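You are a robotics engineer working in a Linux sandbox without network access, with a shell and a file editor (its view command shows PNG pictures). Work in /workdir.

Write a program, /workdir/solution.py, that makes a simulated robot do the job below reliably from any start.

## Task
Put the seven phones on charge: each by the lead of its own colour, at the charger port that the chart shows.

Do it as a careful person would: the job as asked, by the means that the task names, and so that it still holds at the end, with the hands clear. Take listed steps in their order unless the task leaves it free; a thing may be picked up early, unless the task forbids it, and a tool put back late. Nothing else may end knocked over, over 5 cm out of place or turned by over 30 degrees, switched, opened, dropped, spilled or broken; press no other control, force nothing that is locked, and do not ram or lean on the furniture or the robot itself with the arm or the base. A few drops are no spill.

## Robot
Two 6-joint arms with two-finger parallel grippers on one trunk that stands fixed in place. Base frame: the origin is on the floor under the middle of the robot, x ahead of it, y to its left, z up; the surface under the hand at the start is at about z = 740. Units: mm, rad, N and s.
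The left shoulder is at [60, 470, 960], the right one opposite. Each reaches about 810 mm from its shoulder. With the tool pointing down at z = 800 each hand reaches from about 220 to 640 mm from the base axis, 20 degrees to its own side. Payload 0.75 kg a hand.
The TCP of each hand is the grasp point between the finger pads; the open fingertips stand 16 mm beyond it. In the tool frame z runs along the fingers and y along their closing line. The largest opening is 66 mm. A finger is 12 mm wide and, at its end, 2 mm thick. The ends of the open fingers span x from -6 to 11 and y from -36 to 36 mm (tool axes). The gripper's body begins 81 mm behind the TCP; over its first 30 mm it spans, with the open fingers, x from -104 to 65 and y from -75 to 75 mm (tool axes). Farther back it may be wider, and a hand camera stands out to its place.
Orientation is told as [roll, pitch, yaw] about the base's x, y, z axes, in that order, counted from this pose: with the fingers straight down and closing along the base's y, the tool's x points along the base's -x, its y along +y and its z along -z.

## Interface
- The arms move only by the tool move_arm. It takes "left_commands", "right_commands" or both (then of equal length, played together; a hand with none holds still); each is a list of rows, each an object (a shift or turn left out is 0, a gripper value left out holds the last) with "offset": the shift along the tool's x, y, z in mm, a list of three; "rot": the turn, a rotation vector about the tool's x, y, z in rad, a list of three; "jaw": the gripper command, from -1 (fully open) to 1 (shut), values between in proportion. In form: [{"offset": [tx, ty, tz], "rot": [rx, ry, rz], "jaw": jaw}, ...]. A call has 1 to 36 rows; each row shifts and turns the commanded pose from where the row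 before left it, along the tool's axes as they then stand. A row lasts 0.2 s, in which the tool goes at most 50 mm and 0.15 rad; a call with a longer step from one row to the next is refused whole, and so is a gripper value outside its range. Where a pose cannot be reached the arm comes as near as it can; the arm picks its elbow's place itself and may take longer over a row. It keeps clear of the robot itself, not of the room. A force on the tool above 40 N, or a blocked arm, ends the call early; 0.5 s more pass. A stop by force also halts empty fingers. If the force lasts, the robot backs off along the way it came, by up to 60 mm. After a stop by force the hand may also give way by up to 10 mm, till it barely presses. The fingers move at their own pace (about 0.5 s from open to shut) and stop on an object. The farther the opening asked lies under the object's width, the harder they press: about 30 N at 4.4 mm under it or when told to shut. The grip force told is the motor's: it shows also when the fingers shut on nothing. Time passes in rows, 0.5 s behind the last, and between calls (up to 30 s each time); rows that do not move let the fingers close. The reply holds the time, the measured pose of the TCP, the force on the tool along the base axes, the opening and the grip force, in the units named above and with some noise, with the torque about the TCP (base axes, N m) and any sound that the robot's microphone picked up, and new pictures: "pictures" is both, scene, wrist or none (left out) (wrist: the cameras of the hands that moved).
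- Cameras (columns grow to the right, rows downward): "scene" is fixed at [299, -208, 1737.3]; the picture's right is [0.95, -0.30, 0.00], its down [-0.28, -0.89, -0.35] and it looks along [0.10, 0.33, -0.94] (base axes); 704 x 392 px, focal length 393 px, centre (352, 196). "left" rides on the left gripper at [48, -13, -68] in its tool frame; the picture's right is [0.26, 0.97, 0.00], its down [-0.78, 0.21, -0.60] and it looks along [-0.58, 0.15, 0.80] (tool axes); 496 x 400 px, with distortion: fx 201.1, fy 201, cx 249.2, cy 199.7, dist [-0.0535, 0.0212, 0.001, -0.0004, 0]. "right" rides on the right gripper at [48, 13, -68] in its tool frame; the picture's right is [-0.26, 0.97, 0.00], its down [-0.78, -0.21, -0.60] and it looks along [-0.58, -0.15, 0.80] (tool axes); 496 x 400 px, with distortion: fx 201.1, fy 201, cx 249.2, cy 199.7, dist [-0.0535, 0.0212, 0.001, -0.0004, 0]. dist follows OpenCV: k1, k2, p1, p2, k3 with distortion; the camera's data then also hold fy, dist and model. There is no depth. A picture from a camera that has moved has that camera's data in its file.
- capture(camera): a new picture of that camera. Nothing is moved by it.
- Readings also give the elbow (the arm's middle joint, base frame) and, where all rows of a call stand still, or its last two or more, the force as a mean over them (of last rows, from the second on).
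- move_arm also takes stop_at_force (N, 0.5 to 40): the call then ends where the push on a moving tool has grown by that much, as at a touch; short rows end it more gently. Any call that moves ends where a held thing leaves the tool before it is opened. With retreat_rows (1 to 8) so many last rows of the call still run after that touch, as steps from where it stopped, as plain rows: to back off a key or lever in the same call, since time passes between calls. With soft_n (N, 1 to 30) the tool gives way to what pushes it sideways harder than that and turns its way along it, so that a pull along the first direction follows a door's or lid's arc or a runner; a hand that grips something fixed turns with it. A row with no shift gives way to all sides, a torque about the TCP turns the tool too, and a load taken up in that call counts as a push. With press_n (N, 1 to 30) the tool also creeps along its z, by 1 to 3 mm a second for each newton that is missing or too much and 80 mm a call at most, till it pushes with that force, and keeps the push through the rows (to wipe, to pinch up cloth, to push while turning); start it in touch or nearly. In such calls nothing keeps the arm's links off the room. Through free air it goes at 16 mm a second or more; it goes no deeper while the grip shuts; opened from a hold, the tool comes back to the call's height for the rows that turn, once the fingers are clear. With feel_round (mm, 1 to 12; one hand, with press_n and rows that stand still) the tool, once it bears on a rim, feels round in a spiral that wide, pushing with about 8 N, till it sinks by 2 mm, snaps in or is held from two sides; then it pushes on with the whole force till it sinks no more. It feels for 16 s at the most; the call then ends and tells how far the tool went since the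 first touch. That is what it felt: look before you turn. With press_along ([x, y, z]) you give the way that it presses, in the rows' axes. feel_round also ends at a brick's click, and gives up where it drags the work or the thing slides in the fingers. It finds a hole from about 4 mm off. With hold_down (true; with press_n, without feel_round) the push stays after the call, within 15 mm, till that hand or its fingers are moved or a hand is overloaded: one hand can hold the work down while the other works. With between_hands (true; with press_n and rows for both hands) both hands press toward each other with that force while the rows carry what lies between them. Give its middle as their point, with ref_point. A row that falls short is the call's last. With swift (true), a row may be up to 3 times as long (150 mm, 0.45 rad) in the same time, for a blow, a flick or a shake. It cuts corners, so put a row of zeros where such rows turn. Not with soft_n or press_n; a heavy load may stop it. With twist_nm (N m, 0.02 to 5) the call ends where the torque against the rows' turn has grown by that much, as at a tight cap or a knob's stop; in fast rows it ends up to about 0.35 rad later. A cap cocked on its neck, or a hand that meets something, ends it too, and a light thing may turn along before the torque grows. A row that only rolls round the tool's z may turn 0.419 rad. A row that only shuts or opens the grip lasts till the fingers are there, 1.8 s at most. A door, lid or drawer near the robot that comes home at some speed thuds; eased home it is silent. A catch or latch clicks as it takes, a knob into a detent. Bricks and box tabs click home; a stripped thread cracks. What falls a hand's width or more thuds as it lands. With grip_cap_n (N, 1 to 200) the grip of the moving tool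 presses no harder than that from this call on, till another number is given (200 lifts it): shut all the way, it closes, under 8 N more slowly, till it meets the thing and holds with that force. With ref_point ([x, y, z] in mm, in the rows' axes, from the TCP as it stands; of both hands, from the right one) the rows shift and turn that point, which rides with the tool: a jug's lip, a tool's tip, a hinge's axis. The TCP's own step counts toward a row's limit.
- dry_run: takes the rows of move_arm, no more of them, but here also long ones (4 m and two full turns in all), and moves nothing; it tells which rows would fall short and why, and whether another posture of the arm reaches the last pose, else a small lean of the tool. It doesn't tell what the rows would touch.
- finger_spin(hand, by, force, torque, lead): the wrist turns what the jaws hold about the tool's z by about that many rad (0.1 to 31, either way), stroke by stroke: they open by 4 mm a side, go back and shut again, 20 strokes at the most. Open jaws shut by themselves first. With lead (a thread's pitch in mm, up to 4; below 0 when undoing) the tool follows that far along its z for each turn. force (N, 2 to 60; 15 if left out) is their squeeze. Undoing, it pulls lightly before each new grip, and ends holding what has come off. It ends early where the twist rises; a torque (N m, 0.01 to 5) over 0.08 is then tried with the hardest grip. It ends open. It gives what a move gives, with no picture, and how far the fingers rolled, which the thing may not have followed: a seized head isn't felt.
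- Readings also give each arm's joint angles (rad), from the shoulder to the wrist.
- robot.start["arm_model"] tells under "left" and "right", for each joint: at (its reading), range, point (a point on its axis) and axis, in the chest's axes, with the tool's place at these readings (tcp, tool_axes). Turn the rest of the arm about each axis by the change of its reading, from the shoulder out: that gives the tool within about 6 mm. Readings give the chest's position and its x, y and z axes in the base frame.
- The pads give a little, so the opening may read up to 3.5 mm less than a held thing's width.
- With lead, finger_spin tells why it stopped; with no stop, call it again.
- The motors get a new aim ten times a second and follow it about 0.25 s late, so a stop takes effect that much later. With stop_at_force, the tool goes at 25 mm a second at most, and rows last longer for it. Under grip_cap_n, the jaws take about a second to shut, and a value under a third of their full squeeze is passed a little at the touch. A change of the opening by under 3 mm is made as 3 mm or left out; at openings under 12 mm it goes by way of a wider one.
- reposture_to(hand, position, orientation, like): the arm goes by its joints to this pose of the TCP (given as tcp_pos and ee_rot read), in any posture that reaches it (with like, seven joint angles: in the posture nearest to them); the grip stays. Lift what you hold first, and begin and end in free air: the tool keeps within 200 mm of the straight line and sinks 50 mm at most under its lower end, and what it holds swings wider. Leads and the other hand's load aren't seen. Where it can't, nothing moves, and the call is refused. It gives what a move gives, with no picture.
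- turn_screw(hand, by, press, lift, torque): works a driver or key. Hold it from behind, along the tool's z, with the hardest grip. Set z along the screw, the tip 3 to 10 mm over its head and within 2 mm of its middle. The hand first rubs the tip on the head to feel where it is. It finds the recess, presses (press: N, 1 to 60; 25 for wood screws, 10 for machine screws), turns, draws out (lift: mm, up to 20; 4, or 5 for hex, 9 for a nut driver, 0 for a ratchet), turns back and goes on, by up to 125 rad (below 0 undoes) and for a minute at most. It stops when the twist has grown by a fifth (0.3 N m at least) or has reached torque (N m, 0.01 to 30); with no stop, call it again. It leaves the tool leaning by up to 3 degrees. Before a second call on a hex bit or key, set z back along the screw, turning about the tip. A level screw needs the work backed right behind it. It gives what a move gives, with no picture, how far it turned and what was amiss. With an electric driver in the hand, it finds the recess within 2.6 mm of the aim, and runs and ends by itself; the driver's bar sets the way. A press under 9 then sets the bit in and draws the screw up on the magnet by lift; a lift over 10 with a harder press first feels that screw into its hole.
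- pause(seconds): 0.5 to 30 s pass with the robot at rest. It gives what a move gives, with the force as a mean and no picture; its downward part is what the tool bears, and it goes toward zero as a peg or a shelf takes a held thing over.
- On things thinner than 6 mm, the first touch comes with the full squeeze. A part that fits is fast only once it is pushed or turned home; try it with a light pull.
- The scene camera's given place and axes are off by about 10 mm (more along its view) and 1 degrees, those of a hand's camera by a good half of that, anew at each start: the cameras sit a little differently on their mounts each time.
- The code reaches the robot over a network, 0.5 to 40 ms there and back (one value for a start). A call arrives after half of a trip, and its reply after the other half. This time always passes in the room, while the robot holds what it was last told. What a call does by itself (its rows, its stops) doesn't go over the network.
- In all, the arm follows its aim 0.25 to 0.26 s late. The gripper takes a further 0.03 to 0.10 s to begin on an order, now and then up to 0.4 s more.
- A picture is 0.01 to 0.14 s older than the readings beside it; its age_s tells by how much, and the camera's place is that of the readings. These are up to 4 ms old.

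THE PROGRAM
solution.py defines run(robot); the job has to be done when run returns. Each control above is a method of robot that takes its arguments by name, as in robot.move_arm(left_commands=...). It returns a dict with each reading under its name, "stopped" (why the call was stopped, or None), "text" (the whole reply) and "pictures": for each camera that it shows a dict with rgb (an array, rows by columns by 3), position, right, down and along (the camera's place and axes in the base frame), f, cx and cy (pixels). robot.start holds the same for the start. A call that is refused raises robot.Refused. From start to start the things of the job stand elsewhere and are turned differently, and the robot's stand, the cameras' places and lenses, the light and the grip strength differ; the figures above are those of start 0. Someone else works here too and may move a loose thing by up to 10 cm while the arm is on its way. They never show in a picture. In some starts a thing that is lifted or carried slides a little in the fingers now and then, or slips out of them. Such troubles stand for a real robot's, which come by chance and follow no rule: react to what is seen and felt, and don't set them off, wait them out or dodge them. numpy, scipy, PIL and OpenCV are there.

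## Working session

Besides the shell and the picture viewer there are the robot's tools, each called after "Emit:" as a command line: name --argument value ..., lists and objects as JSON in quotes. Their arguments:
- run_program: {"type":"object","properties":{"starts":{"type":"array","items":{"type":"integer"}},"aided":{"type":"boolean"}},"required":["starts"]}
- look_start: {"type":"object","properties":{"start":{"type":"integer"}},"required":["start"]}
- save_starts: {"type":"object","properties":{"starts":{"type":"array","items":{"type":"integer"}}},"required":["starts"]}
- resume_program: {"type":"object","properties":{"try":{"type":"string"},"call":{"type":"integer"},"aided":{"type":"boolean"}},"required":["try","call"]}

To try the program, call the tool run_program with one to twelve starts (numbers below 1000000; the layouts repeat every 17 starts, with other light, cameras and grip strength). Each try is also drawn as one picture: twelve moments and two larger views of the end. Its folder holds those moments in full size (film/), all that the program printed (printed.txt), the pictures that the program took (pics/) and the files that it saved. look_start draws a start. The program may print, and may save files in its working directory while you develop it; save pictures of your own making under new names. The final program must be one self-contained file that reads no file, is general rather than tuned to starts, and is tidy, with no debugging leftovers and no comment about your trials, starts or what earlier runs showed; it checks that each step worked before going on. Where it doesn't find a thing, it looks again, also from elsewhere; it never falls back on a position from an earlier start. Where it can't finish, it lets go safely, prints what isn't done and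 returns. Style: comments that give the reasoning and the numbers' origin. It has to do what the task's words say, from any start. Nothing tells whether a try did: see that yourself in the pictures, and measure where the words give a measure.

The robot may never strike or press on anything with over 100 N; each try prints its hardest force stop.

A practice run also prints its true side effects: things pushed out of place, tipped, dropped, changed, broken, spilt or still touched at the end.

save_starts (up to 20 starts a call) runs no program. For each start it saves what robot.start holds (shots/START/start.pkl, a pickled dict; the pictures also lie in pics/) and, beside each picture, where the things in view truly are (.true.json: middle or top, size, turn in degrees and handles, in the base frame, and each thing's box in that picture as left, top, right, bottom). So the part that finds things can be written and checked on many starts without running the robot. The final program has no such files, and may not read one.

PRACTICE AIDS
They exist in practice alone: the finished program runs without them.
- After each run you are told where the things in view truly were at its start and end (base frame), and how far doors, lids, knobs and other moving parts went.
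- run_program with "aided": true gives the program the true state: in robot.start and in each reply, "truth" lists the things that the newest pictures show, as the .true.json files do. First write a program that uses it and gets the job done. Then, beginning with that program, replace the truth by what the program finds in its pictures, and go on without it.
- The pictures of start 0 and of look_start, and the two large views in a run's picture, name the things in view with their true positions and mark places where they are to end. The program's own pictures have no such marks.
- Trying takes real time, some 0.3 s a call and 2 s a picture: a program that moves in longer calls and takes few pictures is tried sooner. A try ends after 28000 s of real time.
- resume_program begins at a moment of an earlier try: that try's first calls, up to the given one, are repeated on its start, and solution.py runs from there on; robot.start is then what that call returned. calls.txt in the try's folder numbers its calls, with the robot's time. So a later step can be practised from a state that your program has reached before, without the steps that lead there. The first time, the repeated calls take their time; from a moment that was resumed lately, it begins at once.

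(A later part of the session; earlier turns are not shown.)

```bash
cd /workdir; cat src/a_geom.py src/c_plugs.py
```

```text
from collections import Counter, namedtuple
from itertools import combinations, permutations, product

import cv2
import numpy as np
from scipy.spatial.transform import Rotation

X, Y, Z = np.eye(3)
DEG = np.pi / 180
CLIPPED = 248  # grain takes a channel that is at its limit of 255 down to this


# ---------------------------------------------------------------- geometry

def turn(vector):
    return Rotation.from_rotvec(vector).as_matrix()


def turn_vector(matrix):
    return Rotation.from_matrix(matrix).as_rotvec()


def unit(v):
    return v / np.maximum(np.linalg.norm(v, axis=-1, keepdims=True), 1e-9)


class Pose:
    """A frame in its parent: calling it maps points, @ chains frames."""

    def __init__(self, R=np.eye(3), p=(0, 0, 0)):
        self.R, self.p = np.array(R, float), np.array(p, float)

    def __matmul__(self, other):
        return Pose(self.R @ other.R, self(other.p))

    def __call__(self, points):
        return np.asarray(points, float) @ self.R.T + self.p

    def inv(self):
        return Pose(self.R.T, -self.R.T @ self.p)

    def moved(self, step):
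        """Shifted by step[:3] and turned in place by step[3:], in the parent's axes."""
        return Pose(turn(step[3:6]) @ self.R, self.p + step[:3])

    def shifted(self, shift):
        return Pose(self.R, self.p + shift)

    def minus(self, other):
        return np.r_[self.p - other.p, turn_vector(self.R @ other.R.T)]

    @property
    def heading(self):
        """Where the frame's x axis points, as an angle from the parent's."""
        return np.arctan2(self.R[1, 0], self.R[0, 0])

    @property
    def roll(self):
        """How far the frame is turned about its own x axis."""
        return np.arctan2(self.R[2, 1], self.R[2, 2])


def slopes(function, size):
    """Jacobian of function(step) at step = 0."""
    zero = function(np.zeros(size))
    return np.stack([(function(1e-5 * e) - zero) / 1e-5 for e in np.eye(size)], -1)


def spread(*sigmas):
    """Information matrix of independent errors with these standard deviations."""
    return np.diag(1 / np.hstack(sigmas) ** 2.0)


# ---------------------------------------------------------------- pictures

class Picture:
    def __init__(self, data):
        self.rgb = data["rgb"].astype(np.float32)
        # The strongest channel tells any colour from black, whatever its hue.
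        self.value = self.rgb.max(2)
        self.focal = np.array([data["f"], data.get("fy", data["f"])])
        self.centre = np.array([data["cx"], data["cy"]])
        self.dist = np.array(data.get("dist", np.zeros(5)), float)
        axes = np.array([data["right"], data["down"], data["along"]], float).T
        self.told = Pose(Rotation.from_matrix(axes).as_matrix(), data["position"])
        self.likeness = {}

    def pixels(self, points):
        """Camera-frame points to pixels; what is behind or far aside lands outside."""
        xy = np.clip(points[..., :2] / np.maximum(points[..., 2:], 1.0), -2.2, 2.2)
        x, y = xy[..., 0], xy[..., 1]
        k1, k2, p1, p2, k3 = self.dist
        r2 = x * x + y * y
        radial = 1 + r2 * (k1 + r2 * (k2 + r2 * k3))
        bent = np.stack([x * radial + 2 * p1 * x * y + p2 * (r2 + 2 * x * x),
                         y * radial + p1 * (r2 + 2 * y * y) + 2 * p2 * x * y], -1)
        return np.where((points[..., 2:] > 1.0) & (r2[..., None] < 4), bent * self.focal + self.centre, -1e3)

    def cover(self, solids):
        """Mask of the pixels that these convex solids (camera-frame corners) cover."""
        mask = np.zeros(self.value.shape, np.uint8)
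        for corners in solids:
            hull = cv2.convexHull((corners[:, :2] / np.maximum(corners[:, 2:], 1)).astype(np.float32))[:, 0]
            rim = np.concatenate([np.linspace(a, b, 12) for a, b in zip(hull, np.roll(hull, -1, 0))])
            rim /= np.maximum(1, np.linalg.norm(rim, axis=1, keepdims=True) / 1.9)
            uv = self.pixels(10 * np.c_[rim, np.ones(len(rim))])
            cv2.fillPoly(mask, [np.round(8 * uv).astype(np.int32)], 1, shift=3)
        return mask

    def inside(self, uv, margin=3):
        return ((uv > margin) & (uv < np.array(self.value.shape[::-1]) - 1 - margin)).all(-1)


def sample(image, uv, border=cv2.BORDER_REPLICATE):
    """The image at any array of pixel places."""
    flat = uv.reshape(-1, 2)
    grid = np.resize(flat, (len(flat) // 1024 + 1, 1024, 2)).astype(np.float32)
    values = cv2.remap(image, grid, None, cv2.INTER_LINEAR, borderMode=border)
    return values.reshape((-1,) + image.shape[2:])[:len(flat)].reshape(uv.shape[:-1] + image.shape[2:])


def find_edges(image, uv, normal, reach):
    """Nearest strong edge along each normal: its offset (px) and contrast.

    In a grey image only a rise counts; in a colour image any change does.
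    """
    steps = np.arange(-reach - 1.5, reach + 1.6, 0.5)
    line = uv[:, None] + steps[:, None] * normal[:, None]
    across = (normal[:, ::-1] * [1, -1])[:, None]
    profile = sum(sample(image, line + s * across) for s in (-1, 0, 1)) / 3
    rise = profile[:, 4:] + profile[:, 3:-1] - profile[:, 1:-3] - profile[:, :-4]
    if image.ndim == 3:
        rise = np.linalg.norm(rise, axis=2)
    at = steps[2:-2]
    peak = (rise[:, 1:-1] >= rise[:, :-2]) & (rise[:, 1:-1] > rise[:, 2:])
    best = np.argmax(peak * rise[:, 1:-1] / (1 + (at[1:-1] / reach) ** 2), 1) + 1
    n = np.arange(len(uv))
    a, b, c = rise[n, best - 1], rise[n, best], rise[n, best + 1]
    offset = at[best] + 0.25 * (a - c) / np.minimum(a - 2 * b + c, -1e-6)
    found = peak[n, best - 1] & (b > 0)
    return np.where(found, offset, 0), np.where(found, b / 2, 0)


class Edges:
    """Points on a thing's edges, each with the edge's direction and its brighter side."""

    def __init__(self):
        self.rows = np.zeros((0, 14))

    def line(self, a, b, bright, count, face=(0, 0, 0), room=50.0, tag=0):
        """face: the surface's normal; room: mm to the next edge, which blurs into this one."""
        a, b = np.array(a, float), np.array(b, float)
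        rows = [np.r_[a + (b - a) * t, unit(b - a), unit(np.array(bright, float)), face, room, tag]
                for t in (np.arange(count) + 0.5) / count]
        self.rows = np.vstack([self.rows, rows])

    @property
    def points(self):
        return self.rows[:, :3]

    @property
    def tags(self):
        return self.rows[:, 13]

    def project(self, picture, camera):
        """Pixels, normals toward the bright side, and which edges face the camera large enough."""
        view = camera.inv()
        uv = picture.pixels(view(self.points))
        along = unit(picture.pixels(view(self.points + 0.1 * self.rows[:, 3:6])) - uv)
        normal = along[:, ::-1] * [1, -1]
        scale = 10 * ((picture.pixels(view(self.points + 0.1 * self.rows[:, 6:9])) - uv) * normal).sum(1)
        face = self.rows[:, 9:12]
        facing = ((unit(camera.p - self.points) * face).sum(1) > 0.2) | ~face.any(1)
        shown = picture.inside(uv) & facing & (abs(scale) * self.rows[:, 12] > 2)
        return uv, normal * np.sign(scale)[:, None], shown


# information: what the pictures say of the pose; seated: tags of the edges that sit right;
# share: their part of all edges that should show.
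Fit = namedtuple("Fit", "pose information seated share")


def fit_edges(views, guess, prior, reaches, start=None, eye=lambda pose: pose, faint=4.0, bloom=0.2, glare=False):
    """Finds the pose that puts a thing's edges onto those in the pictures.

    views: (picture, image, edges, usable); usable(camera, edges, uv) says what is not hidden.
    eye(pose) is the camera in the thing's frame; prior is the information in the guess.
    """
    pose = start or guess
    for reach in reaches:
        information, pull, seated, count = np.zeros((6, 6)), np.zeros(6), [], 0
        for picture, image, edges, usable in views:
            uv, normal, shown = edges.project(picture, eye(pose))
            if usable:
                shown &= usable(eye(pose), edges, uv)
            if shown.sum() < 3:
                continue
            points, normal = edges.points[shown], normal[shown]
            offset, contrast = find_edges(image, uv[shown], normal, reach)
            # Overexposed parts spread into their dark neighbours, all by about the same amount.
            glaring = sample(picture.value, uv[shown] + 1.5 * normal) >= CLIPPED
            if glare and glaring.sum() > 40:
                offset -= glaring * min(np.median(offset[glaring]) + 0.2, 0)
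            J = slopes(lambda step: (picture.pixels(eye(pose.moved(step)).inv()(points)) * normal).sum(1), 6)
            # Neighbouring points share their errors, so each counts as good to half a pixel only.
            weight = (contrast > faint) * np.minimum(1, contrast / (4 * faint)) / (1 + (offset / (0.3 * reach)) ** 2)
            weight /= max(0.5, 0.25 * reach) ** 2
            # Blur makes bright parts look fatter: each kind of edge may be off as a whole.
            kinds = edges.tags[shown][:, None] == np.unique(edges.tags)
            A = np.c_[J, offset, kinds]
            N = A.T @ (A * weight[:, None])
            N = N[:7, :7] - N[:7, 7:] @ np.linalg.solve(N[7:, 7:] + spread([bloom] * kinds.shape[1]), N[7:, :7])
            information += N[:6, :6]
            pull += N[:6, 6]
            count += shown.sum()
            seated += list(edges.tags[shown][(contrast > 2 * faint) & (abs(offset) < 0.6)])
        pose = pose.moved(np.linalg.solve(information + prior, pull - prior @ pose.minus(guess)))
    return Fit(pose, information, np.array(seated), len(seated) / max(count, 1))


# ---------------------------------------------------------------- colours and plugs

# The leads' colours in a picture that is balanced so that the table's wood reads WOOD.
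WOOD = np.array([200.0, 165.0, 110.0])
COLOURS = {"red": (200, 64, 60), "white": (237, 237, 237), "green": (76, 156, 88), "yellow": (226, 192, 62),
           "blue": (68, 108, 195), "purple": (135, 88, 174), "orange": (228, 116, 58)}


def tint(rgb):
    """Place on the colour wheel, the same in light and shade."""
    r, g, b = np.moveaxis(np.asarray(rgb, np.float32), -1, 0)
    return np.stack([r - g, (r + g - 2 * b) / 3 ** 0.5], -1) / (r + g + b + 10)[..., None]


def wood_in(picture):
    """The table's colour in this picture, or None if little of it shows."""
    r, g, b = picture.rgb.reshape(-1, 3).T
    wood = (r > 0.98 * g) & (r < 1.45 * g) & (g > 1.2 * b) & (g < 2 * b) & (b > 35)
    if wood.mean() < 0.1:
        return None
    # Overexposed, the wood has only its blue left to tell how bright it is.
    colour = np.median(picture.rgb.reshape(-1, 3)[wood], 0)
    return np.where(colour < CLIPPED, colour, WOOD * colour[2] / WOOD[2])


def unlikeness(picture, rgb, palest=0.72, deepest=1.5, brightest=1.1):
    """How far each pixel lies from a colour. Sheen pales that and shade deepens it, along a ray on the wheel."""
    # A clipped channel may be as bright as this colour would have it, going by the other channels.
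    mended, spoilt = picture.balanced.copy(), picture.value >= CLIPPED
    pixels, sound = mended[spoilt], picture.rgb[spoilt] < CLIPPED
    light = np.minimum((pixels * sound).sum(1) / (sound @ rgb + 1e-6), brightest)
    mended[spoilt] = np.maximum(pixels, ~sound * np.outer(light, rgb))
    here, ray = tint(mended), tint(rgb)
    depth = np.clip(here @ ray / (ray @ ray + 1e-6), palest, deepest)
    return np.hypot(here[..., 0] - depth * ray[0], here[..., 1] - depth * ray[1])


def likeness(picture, colour):
    """From -1 to 1: how surely each pixel has this colour."""
    if not picture.likeness:
        distances = {name: unlikeness(picture, rgb) for name, rgb in COLOURS.items()}
        distances["wood"] = unlikeness(picture, WOOD, 0.85, 1.2, 1.4)
        for name, rgb in COLOURS.items():
            margin = np.min([far for rival, far in distances.items() if rival != name], 0) - distances[name]
            # Black things have any tint, and bare metal has that of white.
            lit = (picture.balanced.max(-1) / max(rgb) - (0.45 if name == "white" else 0.25)) / 0.1
            picture.likeness[name] = np.clip(np.minimum(margin / 0.05, lit), -1, 1).astype(np.float32)
    return picture.likeness[colour]


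def lead_likeness(picture, colour):
    """The same, less what only passes for this lead: bare tongues, and other leads' rims blurred into the wood."""
    like = likeness(picture, colour).copy()
    rims = {"orange": ["red"], "purple": ["blue"], "white": ["blue", "purple", "green"], "yellow": ["green"]}
    for other in rims.get(colour, []):
        like[cv2.dilate(likeness(picture, other), np.ones((5, 5))) > np.maximum(like - 0.9, -0.3)] = -1
    if colour == "white":
        _, labels, boxes, _ = cv2.connectedComponentsWithStats((like > 0).astype(np.uint8))
        like[(boxes[:, 2:4].max(1) < 18)[labels]] = -1
    return like


# A plug's frame: the origin is where the tongue leaves the body, x runs out along the tongue.
# The bodies are boxes with rounded edges; sizes in mm as measured in pictures.
Plug = namedtuple("Plug", "name length width height tongue tip_width tip_height")
WIDE = Plug("wide", 27.3, 16.4, 8.75, 9.0, 12.0, 2.7)
NARROW = Plug("narrow", 25.5, 12.7, 8.0, 6.5, 8.3, 0.7)
BARE = Plug("bare", 0.0, 4.0, 4.0, 0.0, 0.0, 0.0)  # a spot on the cord, for taking hold there
ROOT, TIP = 1, 2  # tags of the edges where the tongue comes into view and where it ends
ROUNDING, SLEEVE, CORD = 1.15, 10.0, 390.0  # edge radius; lengths of the cord's sleeves and of the cord


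def corners(low, high):
    return np.array([[x, y, z] for x in (low[0], high[0]) for y in (low[1], high[1]) for z in (low[2], high[2])], float)


def body_corners(plug, grown=0.0):
    half = np.array([0, plug.width / 2, plug.height / 2]) + grown
    return corners(-half - plug.length * X, half)


def plug_outline(plug, eye, without=None):
    """The outline as seen from `eye` (plug frame), less where the cord crosses it and less one tag."""
    edges, axes = Edges(), np.eye(3)
    half = np.array([plug.length, plug.width, plug.height]) / 2 - ROUNDING
    for a, b, c in ((0, 1, 2), (1, 2, 0), (2, 0, 1)):
        for s, t in ((1, 1), (1, -1), (-1, 1), (-1, -1)):
            core = s * half[b] * axes[b] + t * half[c] * axes[c] - plug.length / 2 * X
            view = (eye - core) * (1 - axes[a])
            lean = ROUNDING / max(np.linalg.norm(view), ROUNDING)
            for side in (1, -1):
                out = lean * unit(view) + side * np.sqrt(1 - lean ** 2) * np.cross(axes[a], unit(view))
                if out[b] * s > 0 and out[c] * t > 0:
                    middle, reach = core + ROUNDING * out, (half[a] - 0.3) * axes[a]
                    edges.line(middle - reach, middle + reach, -out, int(2 * half[a]))
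    tip, half = np.array([plug.tongue, 0, plug.tip_height / 2]), plug.tip_width / 2
    # Seen flatly from behind, the body hides the whole tongue.
    sight = tip + (eye - tip) * (plug.height / 2 - tip[2]) / max(eye[2] - tip[2], 1)
    if sight[0] > 0.7:
        edges.tags[(edges.points[:, 0] > -ROUNDING) & (abs(edges.points[:, 1] - sight[1]) < half)] = ROOT
        edges.line(tip - 0.9 * half * Y, tip + 0.9 * half * Y, -X, int(2 * half), tag=TIP)
    rays = unit(eye - edges.points)
    cord = np.outer(np.linspace(-plug.length - SLEEVE - 10, -plug.length - 1, 12), X)
    apart = np.linalg.norm(np.cross(cord[:, None] - edges.points, rays), axis=2).min(0)
    edges.rows = edges.rows[(apart > 4) & (edges.tags != without)]
    return edges


def fit_plug(picture, camera, colour, plug, guess, prior, reach=4.0, hidden=None):
    """Refines a plug's pose in the frame that `camera` is given in."""
    hidden = cv2.dilate(picture.fingers if hidden is None else hidden, np.ones((3, 3)), iterations=2)

    def eye(pose):
        return pose.inv() @ camera

    def usable(_camera, _edges, uv):
        return sample(hidden, uv) == 0

    # The colour's likeness pulls in from afar; the picture's own edges are then more exact.
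    like = 50 * cv2.GaussianBlur(likeness(picture, colour), (0, 0), 1)
    fits = []
    # A bright tongue passes for part of a white body, a dull one does not; both are tried.
    for vague, exact in ((TIP, None), (ROOT, None)) if colour == "white" else ((TIP, TIP),):
        pose = guess
        for image, reaches, without in ((like, (reach, reach), vague), (like, (3, 2), vague),
                                        (picture.balanced, (1.5, 1.5, 1.2), exact)):
            views = [(picture, image, plug_outline(plug, eye(pose).p, without), usable)]
            fit = fit_edges(views, guess, prior, reaches, pose, eye, faint=6.0, bloom=0.15)
            pose = fit.pose
        fits.append(fit)
    return max(fits, key=lambda fit: fit.share)


def overspill(picture, camera, colour, plug, pose):
    """Along what part of the outline the colour goes on outside it, as when one face passes for the body."""
    eye = pose.inv() @ camera
    uv, inward, _ = plug_outline(plug, eye.p).project(picture, eye)
    return (sample(likeness(picture, colour), uv - 3 * inward) > 0).mean()


def fit_lying(picture, camera, colour, plug, guess):
    """Refines the pose of a loose plug, seen from behind; a twisted cord may have rolled it any way."""
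    level, ray = turn(guess.heading * Z), camera.p - guess.p
    axes = np.kron(np.eye(2), level)
    best = fit_plug(picture, camera, colour, plug, guess, spread(4, 4, 2, 5 * DEG, 5 * DEG, 6 * DEG), 10)
    # The right roll seats nine tenths of the outline; a wrong one, or a plug under a cord, four fifths at most.
    bar = max(best.share - overspill(picture, camera, colour, plug, best.pose) + 0.08, 0.84)
    for roll in np.array([35, -35, 65, -65, 90] if bar < 1 else []) * DEG:
        height = (plug.width * abs(np.sin(roll)) + plug.height * np.cos(roll)) / 2
        rolled = Pose(level @ turn(roll * X), guess.p + ray * (height - guess.p[2]) / ray[2])
        prior = axes @ spread(4, 4, 1.5, 15 * DEG, 5 * DEG, 8 * DEG) @ axes.T
        fit = fit_plug(picture, camera, colour, plug, rolled, prior, 7)
        if (score := fit.share - overspill(picture, camera, colour, plug, fit.pose)) > bar:
            best, bar = fit, score
    # Upside down, a plug is just the same.
    return best._replace(pose=best.pose @ Pose(turn(np.pi * (best.pose.R[2, 2] < 0) * X)))


class Sighting(namedtuple("Sighting", "score plug pose")):
    @property
    def middle(self):
        return self.pose(-self.plug.length / 2 * X)


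def match_body(patch, colour, slant):
    """Score and pose of a plug's middle in a top view of likeness, 1 px to the mm, about its centre."""
    plug = Plug("either", *(np.add(WIDE[1:], NARROW[1:]) / 2))
    matches = []
    for heading in np.arange(0, 360, 10) * DEG:
        pose = Pose(turn(heading * Z)) @ Pose(p=plug.length / 2 * X)

        def shape(points):
            flat = pose(points)[:, :2] - points[:, 2:] * slant
            hull = cv2.convexHull(np.round(8 * (flat[:, ::-1] + 45)).astype(np.int32))
            return cv2.fillConvexPoly(np.zeros((91, 91), np.uint8), hull, 1, shift=3) > 0

        body, rim = shape(body_corners(plug, -1.0)), shape(body_corners(plug, 3.0))
        # The cord tells the back from the front.
        cord = shape(corners([-plug.length - SLEEVE - 5, -1, -1], [-plug.length, 1, 1])) & ~body
        rim &= ~shape(body_corners(plug, 1.0)) & ~shape(corners([-plug.length - SLEEVE, -4, -3], [0, 4, 3]))
        if colour == "white":
            rim &= ~shape(corners([0, -6, -2], [plug.tongue, 6, 2]))
        kernel = 0.45 * body / body.sum() - 0.4 * rim / rim.sum() + 0.15 * cord / max(cord.sum(), 1)
        score = cv2.matchTemplate(patch, kernel.astype(np.float32), cv2.TM_CCORR)
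        i, j = np.unravel_index(np.argmax(score), score.shape)
        matches.append((float(score[i, j]), Pose(pose.R, [i - 15, j - 15, 0])))
    return max(matches, key=lambda match: match[0])


def table_view(picture, camera, points, steep):
    """Pixels of points on the table, and which of them show, at an elevation whose sine is over `steep`."""
    uv = picture.pixels(camera.inv()(points))
    rays = camera.p - points
    return uv, (picture.inside(uv) & (sample(picture.fingers, uv) == 0) & (unit(rays)[..., 2] > steep)
                & (np.linalg.norm(rays, axis=-1) < 380) & ~on_station(camera.p, points))


def shows(picture, camera, colour, plug, pose):
    """Whether the plug's colour fills most of what should show of its top."""
    top = np.mgrid[2 - plug.length:-2:10j, -4:4:5j, 3:4].reshape(3, -1).T
    uv = picture.pixels(camera.inv()(pose(top)))
    uv = uv[picture.inside(uv) & (sample(picture.fingers, uv) == 0)]
    return len(uv) > 0 and (sample(likeness(picture, colour), uv) > 0).mean() > 0.4


def spot_plugs(picture, camera, colour, kinds, around, level, covered):
    """Plugs of this colour within 170 mm of `around`, best first, on the table or the charger's top."""
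    low = around - 170
    x, y = np.mgrid[:340, :340]
    ground = np.stack([x + low[0], y + low[1], np.full(x.shape, level + 4.0)], -1)
    # Flatter than 20 degrees, or from afar, a plug is too few pixels to judge.
    uv, seen = table_view(picture, camera, ground, steep=0.33)
    seen &= sample(covered, uv) == 0
    if level:
        seen &= (ground[..., 0] > -25) & (abs(ground[..., 1]) < CHARGER_HALF + 15)
    like = np.pad(sample(likeness(picture, colour), uv) * seen, 70)
    # Cords are 4 mm thick and vanish under this opening; bodies do not, even on their sides.
    lumps = cv2.morphologyEx((like > 0).astype(np.uint8), cv2.MORPH_OPEN, cv2.getStructuringElement(2, (7, 7)))
    sightings = []
    for _ in range(8):
        if not lumps.any():
            break
        i, j = np.unravel_index(np.argmax(cv2.blur(lumps.astype(np.float32), (15, 15)) * lumps), lumps.shape)
        middle = np.array([low[0] + i - 70, low[1] + j - 70, level + 4.0])
        ray = camera.p - middle
        score, match = match_body(like[i - 60:i + 61, j - 60:j + 61], colour, ray[:2] / ray[2])
        cv2.circle(lumps, (int(j), int(i)), 12, 0, -1)
        cv2.circle(lumps, (int(j + match.p[1]), int(i + match.p[0])), 20, 0, -1)
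        if score > 0.55:
            # Colour bleeds too much to tell the two kinds apart; their edges do it.
            fits = []
            for roll, plug in product((0, 90 * DEG), kinds):
                # Few plugs stand on their sides, and a thick bit of cord may look like one.
                if not roll or max(fit.score for fit in fits) < 0.75:
                    guess = match.shifted(middle + bool(roll) * 3 * ray / ray[2])
                    fit = fit_plug(picture, camera, colour, plug, guess @ Pose(turn(roll * X), plug.length / 2 * X),
                                   spread(3, 3, 1, 3 * DEG, 3 * DEG, 10 * DEG))
                    pose = Pose(turn(fit.pose.heading * Z), fit.pose.p) if roll else fit.pose
                    fits.append(Sighting((score + fit.share) / 2 - 0.08 * bool(roll), plug, pose))
            sightings.append(max(fits, key=lambda fit: fit.score))
    # One body also matches, less well, when it is taken the wrong way round or half off.
    sightings.sort(key=lambda sighting: -sighting.score)
    return [one for k, one in enumerate(sightings) if one.score > 0.55
            and all(np.linalg.norm(one.middle - better.middle) > 14 for better in sightings[:k])]


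def trace_cord(picture, camera, colour, start, headings):
    """The way of a cord over the table, in 5 mm steps, from a point on it for as far as it shows.

    A beam search keeps the smooth ways that stay on the cord's colour; so it goes straight on at crossings.
    """
    # A step on the cord gains 1, one on bare wood loses 0.7, and one where it may be hidden loses little.
    hidden = picture.fingers | (np.max([likeness(picture, other) for other in COLOURS], 0) > 0)
    gains = np.clip(lead_likeness(picture, colour) + 0.3, np.where(hidden, -0.1, -0.7), 1).astype(np.float32)
    gains[[0, -1]] = gains[:, [0, -1]] = -0.1
    start = camera.p + (start - camera.p) * (camera.p[2] - 2) / (camera.p[2] - start[2])
    bends = np.arange(-24, 25, 8) * DEG
    paths, scores = np.tile(start, (len(headings), 1, 1)), np.zeros(len(headings))
    best = 0, paths[0]
    for _ in range(int(CORD / 5)):
        parent = np.repeat(np.arange(len(paths)), len(bends))
        headings = (headings[:, None] + bends).ravel()
        heads = paths[parent, -1] + 5 * np.c_[np.cos(headings), np.sin(headings), 0 * headings]
        walked = (np.linalg.norm(paths[parent] - heads[:, None], axis=2) < 4).any(1)
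        gain = np.where(walked, -0.5, sample(gains, picture.pixels(camera.inv()(heads))))
        scores = scores[parent] + gain - 2 * np.resize(bends, len(heads)) ** 2
        ranked = np.argsort(-scores)
        _, firsts = np.unique(np.c_[heads[:, :2] / 2, headings / 0.2][ranked].round(), axis=0, return_index=True)
        keep = ranked[np.sort(firsts)[:300]]
        paths = np.concatenate([paths[parent[keep]], heads[keep, None]], 1)
        headings, scores = headings[keep], scores[keep]
        if scores[0] > best[0]:
            best = scores[0], paths[0]
    return best[1]


def crossings(picture, camera, colour, way, other):
    """The millimetres along a lead's way at which another lead shows in its stead."""
    fine = np.linspace(way[:-1], way[1:], 5, endpoint=False, axis=1).reshape(-1, 3)
    across = np.cross(Z, unit(np.gradient(fine, axis=0)))
    uv = picture.pixels(camera.inv()(fine + np.array([0, -1, 1])[:, None, None] * across))
    gone = sample(likeness(picture, colour), uv).max(0) < 0
    gone &= picture.inside(uv[0]) & (sample(picture.fingers, uv[0]) == 0)
    return np.flatnonzero(gone & (sample(lead_likeness(picture, other), uv[0]) > 0.2))
```

```bash
cd /workdir; sed -n 1,480p src/f_job.py
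```

```text
# ---------------------------------------------------------------- the job

# With more lean than 40 degrees the hand's camera would come within 15 mm of the table.
LEANS = np.arange(-10, 41, 5) * DEG
ROLLS = np.array([48, 40, 30, 20, 0]) * DEG  # any more, and the gripper's body would meet the table
BACKS = (15, 12, 18, 21)  # where to grip a plug's body, in mm behind the shoulder
# Seen from 230 mm above, these spots cover all the table in front of the station.
SURVEY = [np.array([x, y, 0.0]) for x, y in ((-50, 330), (-180, 330), (-180, 110), (-50, 110),
                                             (-50, -110), (-180, -110), (-180, -330), (-50, -330))]
REAR = [np.array([-245.0, y, 0]) for y in (380, 220, 0, -220)]  # and these its very edge
TABLE = np.moveaxis(np.mgrid[-300:80:2, -500:500:2, 3:4][..., 0], 0, -1).astype(float)  # cells of the map
# How to lay down a lead that hangs from the hand, as (way still to go, height) in parts of its length:
# first its lower end touches down, then the cord is drawn out from there.
LAYING = ((0.65, 1), (0.62, 0.83), (0.38, 0.5), (0.1, 0.2), (0, 0.02))
PATIENCE = 7500  # seconds; five times what the job takes if all goes well
MIDDLE = 46  # steps of 5 mm from a plug's shoulder to the middle of the cord
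COMPASS = np.stack([np.cos(np.arange(24) * 15 * DEG), np.sin(np.arange(24) * 15 * DEG), np.zeros(24)], -1)


def cells(points):
    return (points[..., 1::-1] - TABLE[0, 0, 1::-1]) / 2


def ends_of(colour):
    return [End(colour, WIDE), End(colour, NARROW)]


def middle_of(end, pose):
    return pose(-end.plug.length / 2 * X)


def cord_spot(way, k):
    """A pose for gripping a cord at this step of its way; like a plug's, it faces the station more than not."""
    along = way[k + 2] - way[k - 2]
    return Pose(turn(np.arctan(along[1] / (along[0] or 1e-9)) * Z), way[k])


def cord_from(picture, camera, end, pose):
    return trace_cord(picture, camera, end.colour, pose(-(end.plug.length + SLEEVE) * X),
                      pose.heading + np.arange(160, 201, 10) * DEG)


def under(cover, pose, behind, ahead, near, far):
    """What a map holds, at every millimetre, in two strips on either side of a plug's axis."""
    strip = np.mgrid[behind:ahead, near:far, 0:1].reshape(3, -1).T
    return sample(cover, cells(Pose(turn(pose.heading * Z), pose.p)(np.r_[strip, strip * [1, -1, 1]])))


class Job:
    def __init__(self, robot):
        self.arms = [Arm(robot, "left"), Arm(robot, "right")]
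        self.parked = set()
        self.hold = None
        self.chart, self.phones = [], []  # votes
        self.mouths = {}  # end: the mouth that it belongs in
        self.seen = {}  # end: its pose when it was last seen
        self.doubted = []  # (end, place) where a closer look did not bear a sighting out
        self.seated = set()  # ends heard to latch
        self.redone = Counter()  # end: how often it was judged to have left its latch
        self.unlatched = set()  # ends that came out, but may still stick in their mouths
        self.pressed = set()  # ends that got a second push
        self.mishaps = 0  # since a plug last went home, up to three
        self.drags = Counter()  # end: how often it was dragged since it was last lifted
        self.lost = set()  # ends that cannot be seen, or not be taken where they lie
        self.current = None  # the lead whose turn it is
        self.beneath = set()  # (lower, upper) for leads that cross
        self.pinned = set()  # loose ends whose cord runs under another lead
        self.untidy = set()  # leads that have to be laid down afresh
        # A map of each lead: 1 where it lies, 0 where it does not, 0.1 where nothing was seen.
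        self.leads = {colour: np.full(TABLE.shape[:2], 0.1, np.float32) for colour in COLOURS}
        self.chance = np.random.default_rng(0)

    # ---- taking turns

    def park(self, arm):
        if arm not in self.parked:
            arm.swing(arm.chain.posture(aim([300, 450 * arm.sign, 1000], 0)))
            self.parked.add(arm)

    def use(self, arm):
        """Both hands work over the same strip of table, so the idle one waits beside its shoulder."""
        self.park(self.arms[arm.side == "left"])
        self.parked.discard(arm)
        return arm

    # ---- getting to know the hands and the station

    def find_mount(self, arm):
        """The black fingers show best against bare table, wide open and half shut."""
        x, y = (400, 400) if arm.side == "left" else (370, -150)
        for dx, dy, dz in ((0, 0, 0), (-30, -60, 20), (0, 50, 40), (-50, 0, 60)):
            arm.swing(arm.chain.posture(aim([x + dx, y + dy, 850 + dz], -20 * DEG)), opening=66, look=True)
            shots = [(arm.picture(), arm.opening)]
            arm.grip(34, look=True)
            mount = fit_mount(arm.side, shots + [(arm.picture(), arm.opening)])
            note('mount', arm.side, mount and mount.minus(nominal_mount(arm.side)) * SC)  #dev
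            if mount:
                arm.mount = mount
                return
        raise Trouble(f"the {arm.side} camera does not make out its fingers")

    def find_station(self, arm):
        y = 150 if arm.side == "left" else 0
        for x, dy, z, lean in ((420, 0, 910, 42), (400, 50, 890, 35), (400, -30, 930, 30), (370, 90, 900, 42)):
            arm.swing(arm.chain.posture(aim([x, y + dy * arm.sign, z], lean * DEG)), opening=66, look=True)
            picture = arm.picture()
            if arm.locate(picture, afresh=True):
                return self.read_labels(arm, picture)
            note('NO LOCK', arm.side)  #dev
        raise Trouble(f"the {arm.side} camera does not find the charger")

    def read_labels(self, arm, picture):
        self.chart += chart_votes(picture, arm.camera)
        self.phones += phone_votes(picture, arm.camera)

    def look_at_station(self, arm, hand):
        if arm.ease(hand) > 0:
            self.use(arm).travel(hand, opening=66, look=True)
            picture = arm.picture()
            c = arm.hand  #dev
            if fit := arm.locate(picture):
                self.read_labels(arm, picture)
            note('  cal', fit and (fit.share, len(fit.seated), arm.hand.minus(c) * SC))  #dev

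    def calibrate(self, arm):
        """The joints read degrees wrong; views of the station from several postures tell by how much."""
        self.find_mount(self.use(arm))
        self.find_station(arm)
        y = 75 if arm.side == "left" else -130
        for x, dy, z, lean, heading in ((-60, 0, 140, 35, 0), (-30, 50, 115, 20, 0), (-80, 80, 100, 15, -20),
                                        (-80, -40, 90, 35, 15), (-70, 0, 70, 35, 0)):
            self.look_at_station(arm, aim([x, y + dy * arm.sign, z], lean * DEG, heading * arm.sign * DEG))
        arm.rise()
        note(arm.state * np.r_[1, 1, 1, [57.3] * 7, SC, SC])  #dev

    def read_chart(self):
        """Gives each plug its mouth, looking again from further places while anything is in doubt."""
        for looks, y in enumerate((0, 120, -120, 220, -220, 60, -60, 170, -170)):
            # Where a fair search leaves one colour unread, it has the number that is left over.
            ports, slots = settle(self.chart, range(1, 8), looks > 4), settle(self.phones, range(7), looks > 4)
            note('chart', ports, slots, len(self.chart), len(self.phones))  #dev
            if ports and slots:
                for colour in COLOURS:
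                    self.mouths[End(colour, WIDE)] = port_place(ports[colour])
                    self.mouths[End(colour, NARROW)] = socket_place(slots[colour])
                return
            self.look_at_station(self.arms[y < -50], aim([-50, y, 140], 25 * DEG))
        raise Trouble("the chart or the phones' colours cannot be read")

    # ---- finding plugs

    def overlook(self, spot, height):
        """A picture from above this spot, by the hand that gets there with least ado."""
        def view(arm, slant):
            # With the fingers 8 degrees back from the line of sight, they hide nothing near the spot.
            hand = aim([0, 0, 0], (slant - 8) * DEG)
            hand = hand.shifted(spot + height * (turn(-slant * DEG * Y) @ Z) - hand(arm.mount.p))
            hand = hand.shifted(max(ROAM_Z - hand(FINGERTIP)[:, 2].min(), 0) * Z)
            return min(arm.ease(hand), 8) - 3 * (arm in self.parked) - slant / 8, arm, hand

        _, arm, hand = max((view(arm, slant) for arm in self.arms for slant in (0, 10, 20, 30, 40)), key=lambda v: v[0])
        self.use(arm).travel(hand, opening=66, look=True)
        picture = arm.picture()
        arm.locate(picture)
        uv, shown = table_view(picture, arm.camera, TABLE, steep=0.6)
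        for colour, cover in self.leads.items():
            cover[shown] = sample(lead_likeness(picture, colour), uv[shown]) > 0
        return arm, picture

    def sightings(self, arm, picture, colour, around, level=0.0):
        """Loose plugs of this colour."""
        plugged = [arm.camera.inv()(body_corners(end.plug, 3.0) + self.mouths[end])
                   for end in self.seated if end.colour == colour]
        kinds = [plug for plug in (WIDE, NARROW) if End(colour, plug) not in self.seated]
        return spot_plugs(picture, arm.camera, colour, kinds, around, level, picture.cover(plugged))

    def survey(self):
        """Maps the leads and finds the loose plugs."""
        best = {}
        for spot in SURVEY:
            arm, picture = self.overlook(spot, 230)
            mosaic(arm, picture, spot is SURVEY[0], spot is SURVEY[-1])  #dev
            for colour in filter(self.loose, COLOURS):
                for one in self.sightings(arm, picture, colour, spot):
                    end = End(colour, one.plug)
                    if one.score > best.get(end, 0):
                        best[end], self.seen[end] = one.score, one.pose
        for end in sorted(self.mouths.keys() - self.seen.keys() - self.lost):
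            self.attempt(self.find, end)
        self.beneath, self.pinned = set(), set()
        for colour in COLOURS:
            if len(self.loose(colour)) == 2 and self.lying(colour) and self.touched_by(colour):
                self.trace_lead(colour)
        note('beneath', *self.beneath, 'pinned', *[e.colour + e.plug.name[0] for e in self.pinned])  #dev
        for end in best: note('  seen', end.colour, end.plug.name, best[end], self.seen[end].p, self.seen[end].heading / DEG)  #dev

    def lying(self, colour):
        """The ends of this lead that are known to lie on the table."""
        return [end for end in self.loose(colour) if end in self.seen and end not in self.lost | self.unlatched]

    def touched_by(self, colour):
        """The other leads that meet this one on the map."""
        near = cv2.dilate(self.leads[colour], np.ones((5, 5))) > 0.5
        # Far from a lead's plugs, what shows of its colour is a blend of others.
        return [other for other in COLOURS if other != colour and (near & (self.leads[other] > 0.5)).any()
                and abs(np.subtract.outer(self.course(colour)[:2], self.course(other)[:2])).min() < 200]

    def trace_lead(self, colour):
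        """The lead's way from each loose plug on to beyond its middle; notes what lies on it."""
        poses, ways = {end: self.seen[end] for end in self.lying(colour)}, []
        spot = np.mean([pose(-160 * X) for pose in poses.values()], 0)
        arm, picture = self.overlook(np.clip(spot, [-235, -400, 0], [-100, 400, 0]), 220)
        for end, pose in poses.items():
            body = pose(-np.arange(2, end.plug.length + SLEEVE - 3, 5)[:, None] * X)
            ways.append(np.r_[body, cord_from(picture, arm.camera, end, pose)][:MIDDLE + 8])
            for other in self.touched_by(colour):
                # A cord is 4 mm thick; a single millimetre of another colour may be a blend.
                if len(covered := crossings(picture, arm.camera, colour, ways[-1], other)) > 1:
                    self.beneath.add((colour, other))
                    if end.plug.length + SLEEVE < covered[-1] and covered[0] < 5 * MIDDLE:
                        self.pinned.add(end)
                    note('  covered', colour, end.plug.name, other, covered[0], covered[-1])  #dev
        traced(picture, arm.camera, np.vstack(ways))  #dev
        return ways

    def stray_cord(self, colour):
        """The longest piece that shows of a cord, for when no plug leads to it."""
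        # Other things of its colour are wider than a plug, or small; the cord is the largest thin patch.
        shown = (self.leads[colour] > 0.5).astype(np.uint8)
        shown &= 1 - cv2.dilate(cv2.erode(shown, np.ones((12, 12))), np.ones((27, 27)))
        _, patches, boxes, _ = cv2.connectedComponentsWithStats(cv2.dilate(shown, np.ones((7, 7))))
        spans = 2 * np.hypot(boxes[1:, 2], boxes[1:, 3])
        if spans.max(initial=0) < 80:
            raise Trouble(f"the {colour} cord is not to be seen")
        lying = TABLE[(patches == 1 + np.argmax(spans)) & (shown > 0)]
        arm, picture = self.overlook(np.r_[self.chance.uniform(-230, -170), np.median(lying[:, 1]), 0], 240)
        way = max((trace_cord(picture, arm.camera, colour, start, np.arange(0, 360, 10) * DEG)
                   for start in self.chance.choice(lying, 4)), key=len)
        way = trace_cord(picture, arm.camera, colour, way[-1], np.arange(0, 360, 10) * DEG)
        traced(picture, arm.camera, way)  #dev
        return way

    def sitting(self, end):
        """How far the plug stands out of its mouth, and its pose if that can be made out."""
        mouth, prior, found, out = self.mouths[end], spread(3, 1, 0.7, 2 * DEG, 3 * DEG, 4 * DEG), [], np.inf
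        # Home, just out, swung aside, or hanging by its tip. From above a droop hardly shows, so
        # that guess has to fit much better than the others.
        guesses = [(0, Pose(p=mouth - 0.5 * X)), (0.07, Pose(p=mouth - 5 * X)),
                   (0.25, Pose(turn(-20 * DEG * Y), mouth - 5 * X))]
        guesses += [(0.15, Pose(turn(side * 20 * DEG * Z), mouth - 3 * X - side * Y)) for side in (-1, 1)]
        for aside in (0, 35, -35):
            arm, picture = self.overlook((mouth - 20 * X + aside * Y) * [1, 1, 0], mouth[2] + 120)
            fits = [fit_plug(picture, arm.camera, *end, guess, prior) for _, guess in guesses]
            fit = fits[np.argmax([one.share - handicap for one, (handicap, _) in zip(fits, guesses)])]
            snap(picture, arm.camera, end.plug, fit.pose)  #dev
            note('  sitting', end.colour, end.plug.name, fit.share, fit.pose.minus(Pose(p=mouth)) * SC, tru(arm.reply, f'{end.plug.name} {end.colour} plug'))  #dev
            if fit.share > 0.6 and shows(picture, arm.camera, *end, fit.pose):
                found.append((mouth[0] - fit.pose.p[0], fit.pose))
                # That a plug is out takes a second view, since pulling at a latched one does harm.
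                if found[0][0] < 3.2 or len(found) > 1:
                    break
            if fits[0].share > 0.35 and shows(picture, arm.camera, *end, Pose(p=mouth)):
                out = 2.5  # under cords; halfway between latched and not
        return min(found, key=lambda finding: finding[0], default=(out, None))

    def unseat(self, end):
        note('UNSEAT', end.colour, end.plug.name)  #dev
        self.seated.remove(end)
        self.unlatched.add(end)
        self.redone[end] += 1

    def audit(self):
        """Finds out which plugs it was that were heard to pop out."""
        missing = max(len(self.seated) - sum(arm.snaps - arm.pops for arm in self.arms), 0)
        hand = min(self.arms, key=lambda arm: arm in self.parked).hand.p
        outs = {}
        # Latched, a body stands 0.6 mm off the face, else at least 4 mm; a slanting view may add 2 mm.
        for end in sorted(self.seated, key=lambda end: (end.colour != self.current, abs(self.mouths[end] - hand)[1])):
            if sum(out > 3.2 for out in outs.values()) < missing:
                outs[end] = self.sitting(end)[0] - 0.7 * self.redone[end]
        for end in sorted(outs, key=outs.get, reverse=True)[:missing]:
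            self.unseat(end)

    def review(self):
        """A last look at every mouth: a plug that is levered out by its cord makes no sound."""
        for end in sorted(self.seated, key=lambda end: self.mouths[end][1]):
            out, pose = self.sitting(end)
            # The play in a socket is good for 7 degrees; a plug that is turned farther gets one fresh start.
            if out > 3.9 or pose and abs(pose.heading) > 11 * DEG and not self.redone[end]:
                self.unseat(end)
            # Phones' mouths are seen more slantingly than ports, and so a millimetre less exactly.
            elif pose and out > (1.8 if end.plug is WIDE else 2.8) and end not in self.pressed:
                note('PRESS', end.colour, end.plug.name)  #dev
                self.pressed.add(end)
                self.attempt(self.press_home, end)
                self.audit()
                return self.review()

    def find(self, end):
        """Looks where the plug last was, then before its lead's port, then all over the table."""
        port = self.mouths[End(end.colour, WIDE)]
        last = middle_of(end, self.seen.get(end, Pose(p=port - 70 * X))) * [1, 1, 0]
        spots = [(last, 170), ((port - 70 * X) * [1, 1, 0], 200)]
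        spots += [(spot, 230) for spot in sorted(SURVEY + REAR, key=lambda spot: np.linalg.norm(spot - last))]
        best, found = -np.inf, None
        for spot, height in spots:
            # No two looks are quite alike, so that one unlucky sheen or overlap does not come back.
            arm, picture = self.overlook(spot + np.r_[self.chance.uniform(-15, 15, 2), 0], height)
            sightings = self.sightings(arm, picture, end.colour, spot)
            for one in sightings or self.sightings(arm, picture, end.colour, spot, CHARGER_TOP):
                doubts = sum(who == end and np.linalg.norm(place - one.middle) < 15 for who, place in self.doubted)
                score = one.score - 0.15 * doubts - 0.3 * (one.plug is not end.plug)
                note('  find', spot, one.plug.name, one.score, score, one.pose.p, one.pose.heading / DEG)  #dev
                snap(picture, arm.camera, one.plug, one.pose)  #dev
                if score > best:
                    best, found = score, one.pose
            if best > 0.72:
                break
        if found is None:
            self.lost.add(end)
            raise Trouble("the plug is not to be seen")
        self.lost.discard(end)
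        self.seen[end] = found
        # Only a view from straight above tells which cords lie over the plug and which beside it.
        if np.linalg.norm((middle_of(end, found) - spot)[:2]) > 35:
            self.overlook(middle_of(end, found) * [1, 1, 0], 170)
        return found

    def follow_cord(self, end, pose):
        """The first 150 mm of the cord's way from this plug on."""
        arm, picture = self.overlook(np.maximum(pose(-110 * X) * [1, 1, 0], [-190, -400, 0]), 200)
        way = cord_from(picture, arm.camera, end, pose)[:30]
        traced(picture, arm.camera, way)  #dev
        self.overlook(middle_of(end, pose) * [1, 1, 0], 170)
        return way

    # ---- choosing how to take them

    @property
    def columns(self):
        """What stands firm: charger, rack, and the seated plugs with their sleeves."""
        columns = [(0, CHARGER_DEPTH, -CHARGER_HALF, CHARGER_HALF, CHARGER_TOP),
                   (RACK_X, 220, -RACK_HALF, RACK_HALF, PHONE_TOP)]
        for end in self.seated:
            (x, y, z), plug = self.mouths[end], end.plug
            columns.append((x - plug.length - SLEEVE, x, y - plug.width / 2, y + plug.width / 2, z + plug.height / 2))
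        return columns

    def foreign(self, end, pose=None, way=()):
        """A map of all but this plug and its cord's way: 1 for leads that are plugged in, 0.5 for the others."""
        own = np.zeros(TABLE.shape[:2], np.uint8)
        if len(way):
            cv2.polylines(own, [cells(way).round().astype(np.int32)], False, 1, 5)
        if pose:
            x, y, _ = np.moveaxis(Pose(turn(pose.heading * Z), pose.p).inv()(TABLE), -1, 0)
            behind = -x - end.plug.length
            # Colour bleeds by 3 mm, and behind its sleeve the cord may already curve.
            half = np.where(behind < 4, end.plug.width / 2 + 3.5, 4.5 + 0.3 * np.maximum(behind - SLEEVE, 0))
            own |= (x < end.plug.tongue + 3) & (behind < (SLEEVE + 2 if len(way) else 35)) & (abs(y) < half)
        maps = {**self.leads, end.colour: self.leads[end.colour] * (1 - own)}
        if (wide := End(end.colour, WIDE)) in self.seated:
            # Right over a plug of its own colour, the cord from the port does not show.
            maps[end.colour][(abs(TABLE[..., 1] - self.mouths[wide][1]) < 2.1) & (TABLE[..., 0] > -56)] = 1
        return np.max([cover * (1 if len(self.loose(colour)) < 2 else 0.5) for colour, cover in maps.items()], 0)

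    def hemmed(self, end, pose):
        """Whether lifting the plug would take along a cord that lies on it or comes between the fingers."""
        foreign, plug = self.foreign(end, pose), end.plug
        between = (under(foreign, pose, -38, 0, 0.5, plug.width / 2 + GAP + 1) > 0.6).sum()
        on_top = (under(foreign, pose, 2 - plug.length, -2, 0.5, plug.width / 2 - 2) > 0.3).sum()
        note('  hemmed', between, on_top)  #dev
        return max(between, on_top) > 16  # square mm: a piece of cord as long as it is thick

    def grips(self, plug, pose, foreign, rolled=False):
        """(ease, drawback, grip) for each way to take a plug or a spot of cord without striking anything firm."""
        points, columns = np.r_[hand_points(plug.width + 2 * GAP), hand_points(plug.width - 4)], self.columns
        # Only upright fingers reach a cord on the table with their whole edge.
        backs, liked, span = ((0,), 0, 18) if plug is BARE else (BACKS, 30, 7)
        rolls = ROLLS if rolled else [0]
        for back in backs:
            # A cord in the strips where the fingers come down would be pinched too.
            crowded = under(foreign, pose, -back - span, span - back, plug.width / 2 + 2, plug.width / 2 + GAP + 4).mean()
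            for arm, lean, roll in product(self.arms, LEANS, rolls):
                grip = Grip(arm, lean, back, roll)
                hand = hand_at(plug, pose, grip)
                free = clearance(hand(points) + 3 * Z, columns) > 2 and hand(PALM)[:, 2].min() > 3
                if free and (ease := arm.ease(hand)) > 0:
                    drawback = 9 * span * crowded + abs(back - backs[0]) / 4 + abs(lean / DEG - liked) / 10
                    # Fingers that are 30 degrees off a plug's roll turn it onto its side.
                    drawback += rolled * (max(abs(pose.roll) - roll, 0) / DEG / 6) ** 2
                    # What has gone wrong is not tried again in just the same way.
                    yield ease, drawback + self.chance.uniform(0, 0.3 + 1.5 * self.mishaps), grip

    def ease_at_mouth(self, end, grip):
        """Under 15 degrees of lean the fingers' front edges would meet the charger before the plug is home."""
        mouth = Pose(p=self.mouths[end])
        return grip.arm.ease(hand_at(end.plug, mouth, grip)) if grip.lean > 14 * DEG else -np.inf

    def direct_grip(self, end, pose, rolled=False):
        """The best grip that takes the plug all the way into its mouth, or None."""
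        options = [(min(ease, self.ease_at_mouth(end, grip), 14), drawback, grip)
                   for ease, drawback, grip in self.grips(end.plug, pose, self.foreign(end, pose), rolled)]
        best = max((option for option in options if option[0] > 0), key=lambda o: o[0] - o[1], default=None)
        note('  grip', best and (best[0], best[1], best[2].arm.side, best[2].lean / DEG, best[2].back, best[2].roll / DEG))  #dev
        return best and best[2]

    def free_place(self, end, grip, near, heading=0.0):
        """A bare place, not far off, where this grip can lay the plug and one grip can take it home."""
        onward = [other for other in (Grip(arm, lean, 15) for lean in LEANS[::-1] for arm in self.arms)
                  if self.ease_at_mouth(end, other) > 0]
        # Any farther back, most of the cord would hang over the table's edge.
        places = np.mgrid[-180:-49:10, -320:321:10, 0:1].reshape(3, -1).T + end.plug.height / 2 * Z
        middles = places - end.plug.length / 2 * X
        crowded = sample(cv2.blur(self.foreign(end, self.seen.get(end)), (23, 29)), cells(middles - 5 * X))
        way = np.linalg.norm((places - near)[:, :2], axis=1)
        snared = self.snared(end, middles)
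        costs = 25 * crowded + 4 * snared + way / 90 + 10 * (way < 30)
        for other in set(self.loose(end.colour)) & self.seen.keys() - {end}:
            # Laid across its own lead's other leg, a plug twists the cord and is rolled over by it.
            apart = (places[:, 1] - self.seen[other].p[1]) * np.sign(near[1] - self.seen[other].p[1])
            costs += 3 * np.clip((30 - apart) / 20, 0, 1)
        for other in self.seated.intersection(ends_of(end.colour)):
            costs += 30 * (np.linalg.norm(places - self.mouths[other], axis=1) > 0.75 * CORD)
        least, best = np.inf, None
        for cost, place in sorted(zip(costs, places), key=lambda option: option[0]):
            laid = Pose(turn(heading * Z), place)
            if cost < least and grip.arm.ease(hand_at(end.plug, laid, grip)) > 2:
                # Once it is let go, the cord's spring may swing the plug by as much as 45 degrees.
                for swing in (-45, 45, -20, 20, 0):
                    swung = Pose(turn(swing * DEG * Z), place)
                    if cost < least and not any(g.arm.ease(hand_at(end.plug, swung, g)) > 3 for g in onward):
                        cost += 2 if end.colour == self.current else 0.3
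                if cost < least:
                    least, best = cost, laid
        note('  place', best and best.p, least, costs.min())  #dev
        return best

    # ---- handling them

    def take_aim(self, end, pose, grip, height):
        """Looks at the plug from this height over the grip; returns its pose."""
        arm = grip.arm
        arm.go(hand_at(end.plug, pose, grip).shifted(height * Z), look=True)
        picture = arm.picture()
        arm.locate(picture)
        if height > 30:
            fit = fit_lying(picture, arm.camera, *end, pose)
        else:
            fit = fit_plug(picture, arm.camera, *end, pose, spread(4, 4, 2, 5 * DEG, 5 * DEG, 6 * DEG), 5)
        note('  aim', fit.share, len(fit.seated), fit.pose.minus(pose) * SC, fit.pose.p, 'roll', fit.pose.roll / DEG)  #dev
        snap(picture, arm.camera, end.plug, fit.pose)  #dev
        if not shows(picture, arm.camera, *end, fit.pose) or np.linalg.norm(fit.pose.p - pose.p) > 15:
            self.doubted.append((end, middle_of(end, pose)))
            raise Trouble("the plug is not where it was seen")
        if fit.share < 0.45:
            return pose
        self.seen[end] = Pose(turn(fit.pose.heading * Z), fit.pose.p)
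        return fit.pose

    def approach(self, end, pose, grip):
        self.use(grip.arm).travel(hand_at(end.plug, pose, grip).shifted(ROAM_Z * Z), opening=end.plug.width + 2 * GAP)
        return self.take_aim(end, pose, grip, 50)

    def pick(self, end, pose, grip):
        """Grips a plug that the hand has approached."""
        plug, arm, pose = end.plug, grip.arm, self.take_aim(end, pose, grip, 16)
        hand = hand_at(plug, pose, grip)
        # In a rolled hand, the lower finger meets the table this much early while it is open.
        early = GAP * abs(hand.R[2, 1])
        # A finger that lands on a neighbour may yet fit in closer to the plug.
        left, right = under(self.foreign(end, pose), pose, -grip.back - 7, 7 - grip.back,
                            plug.width / 2 + 3, plug.width / 2 + GAP + 4).reshape(2, -1).sum(1)
        for aside in (0, 3, 4.5):
            beside = hand.shifted(np.copysign(aside, right - left) * hand.R[:, 1] + early * Z)
            if aside:
                note('  SIDESTEP', aside, left, right)  #dev
                arm.go(beside.shifted(18 * Z))
            if arm.descend(beside):
```

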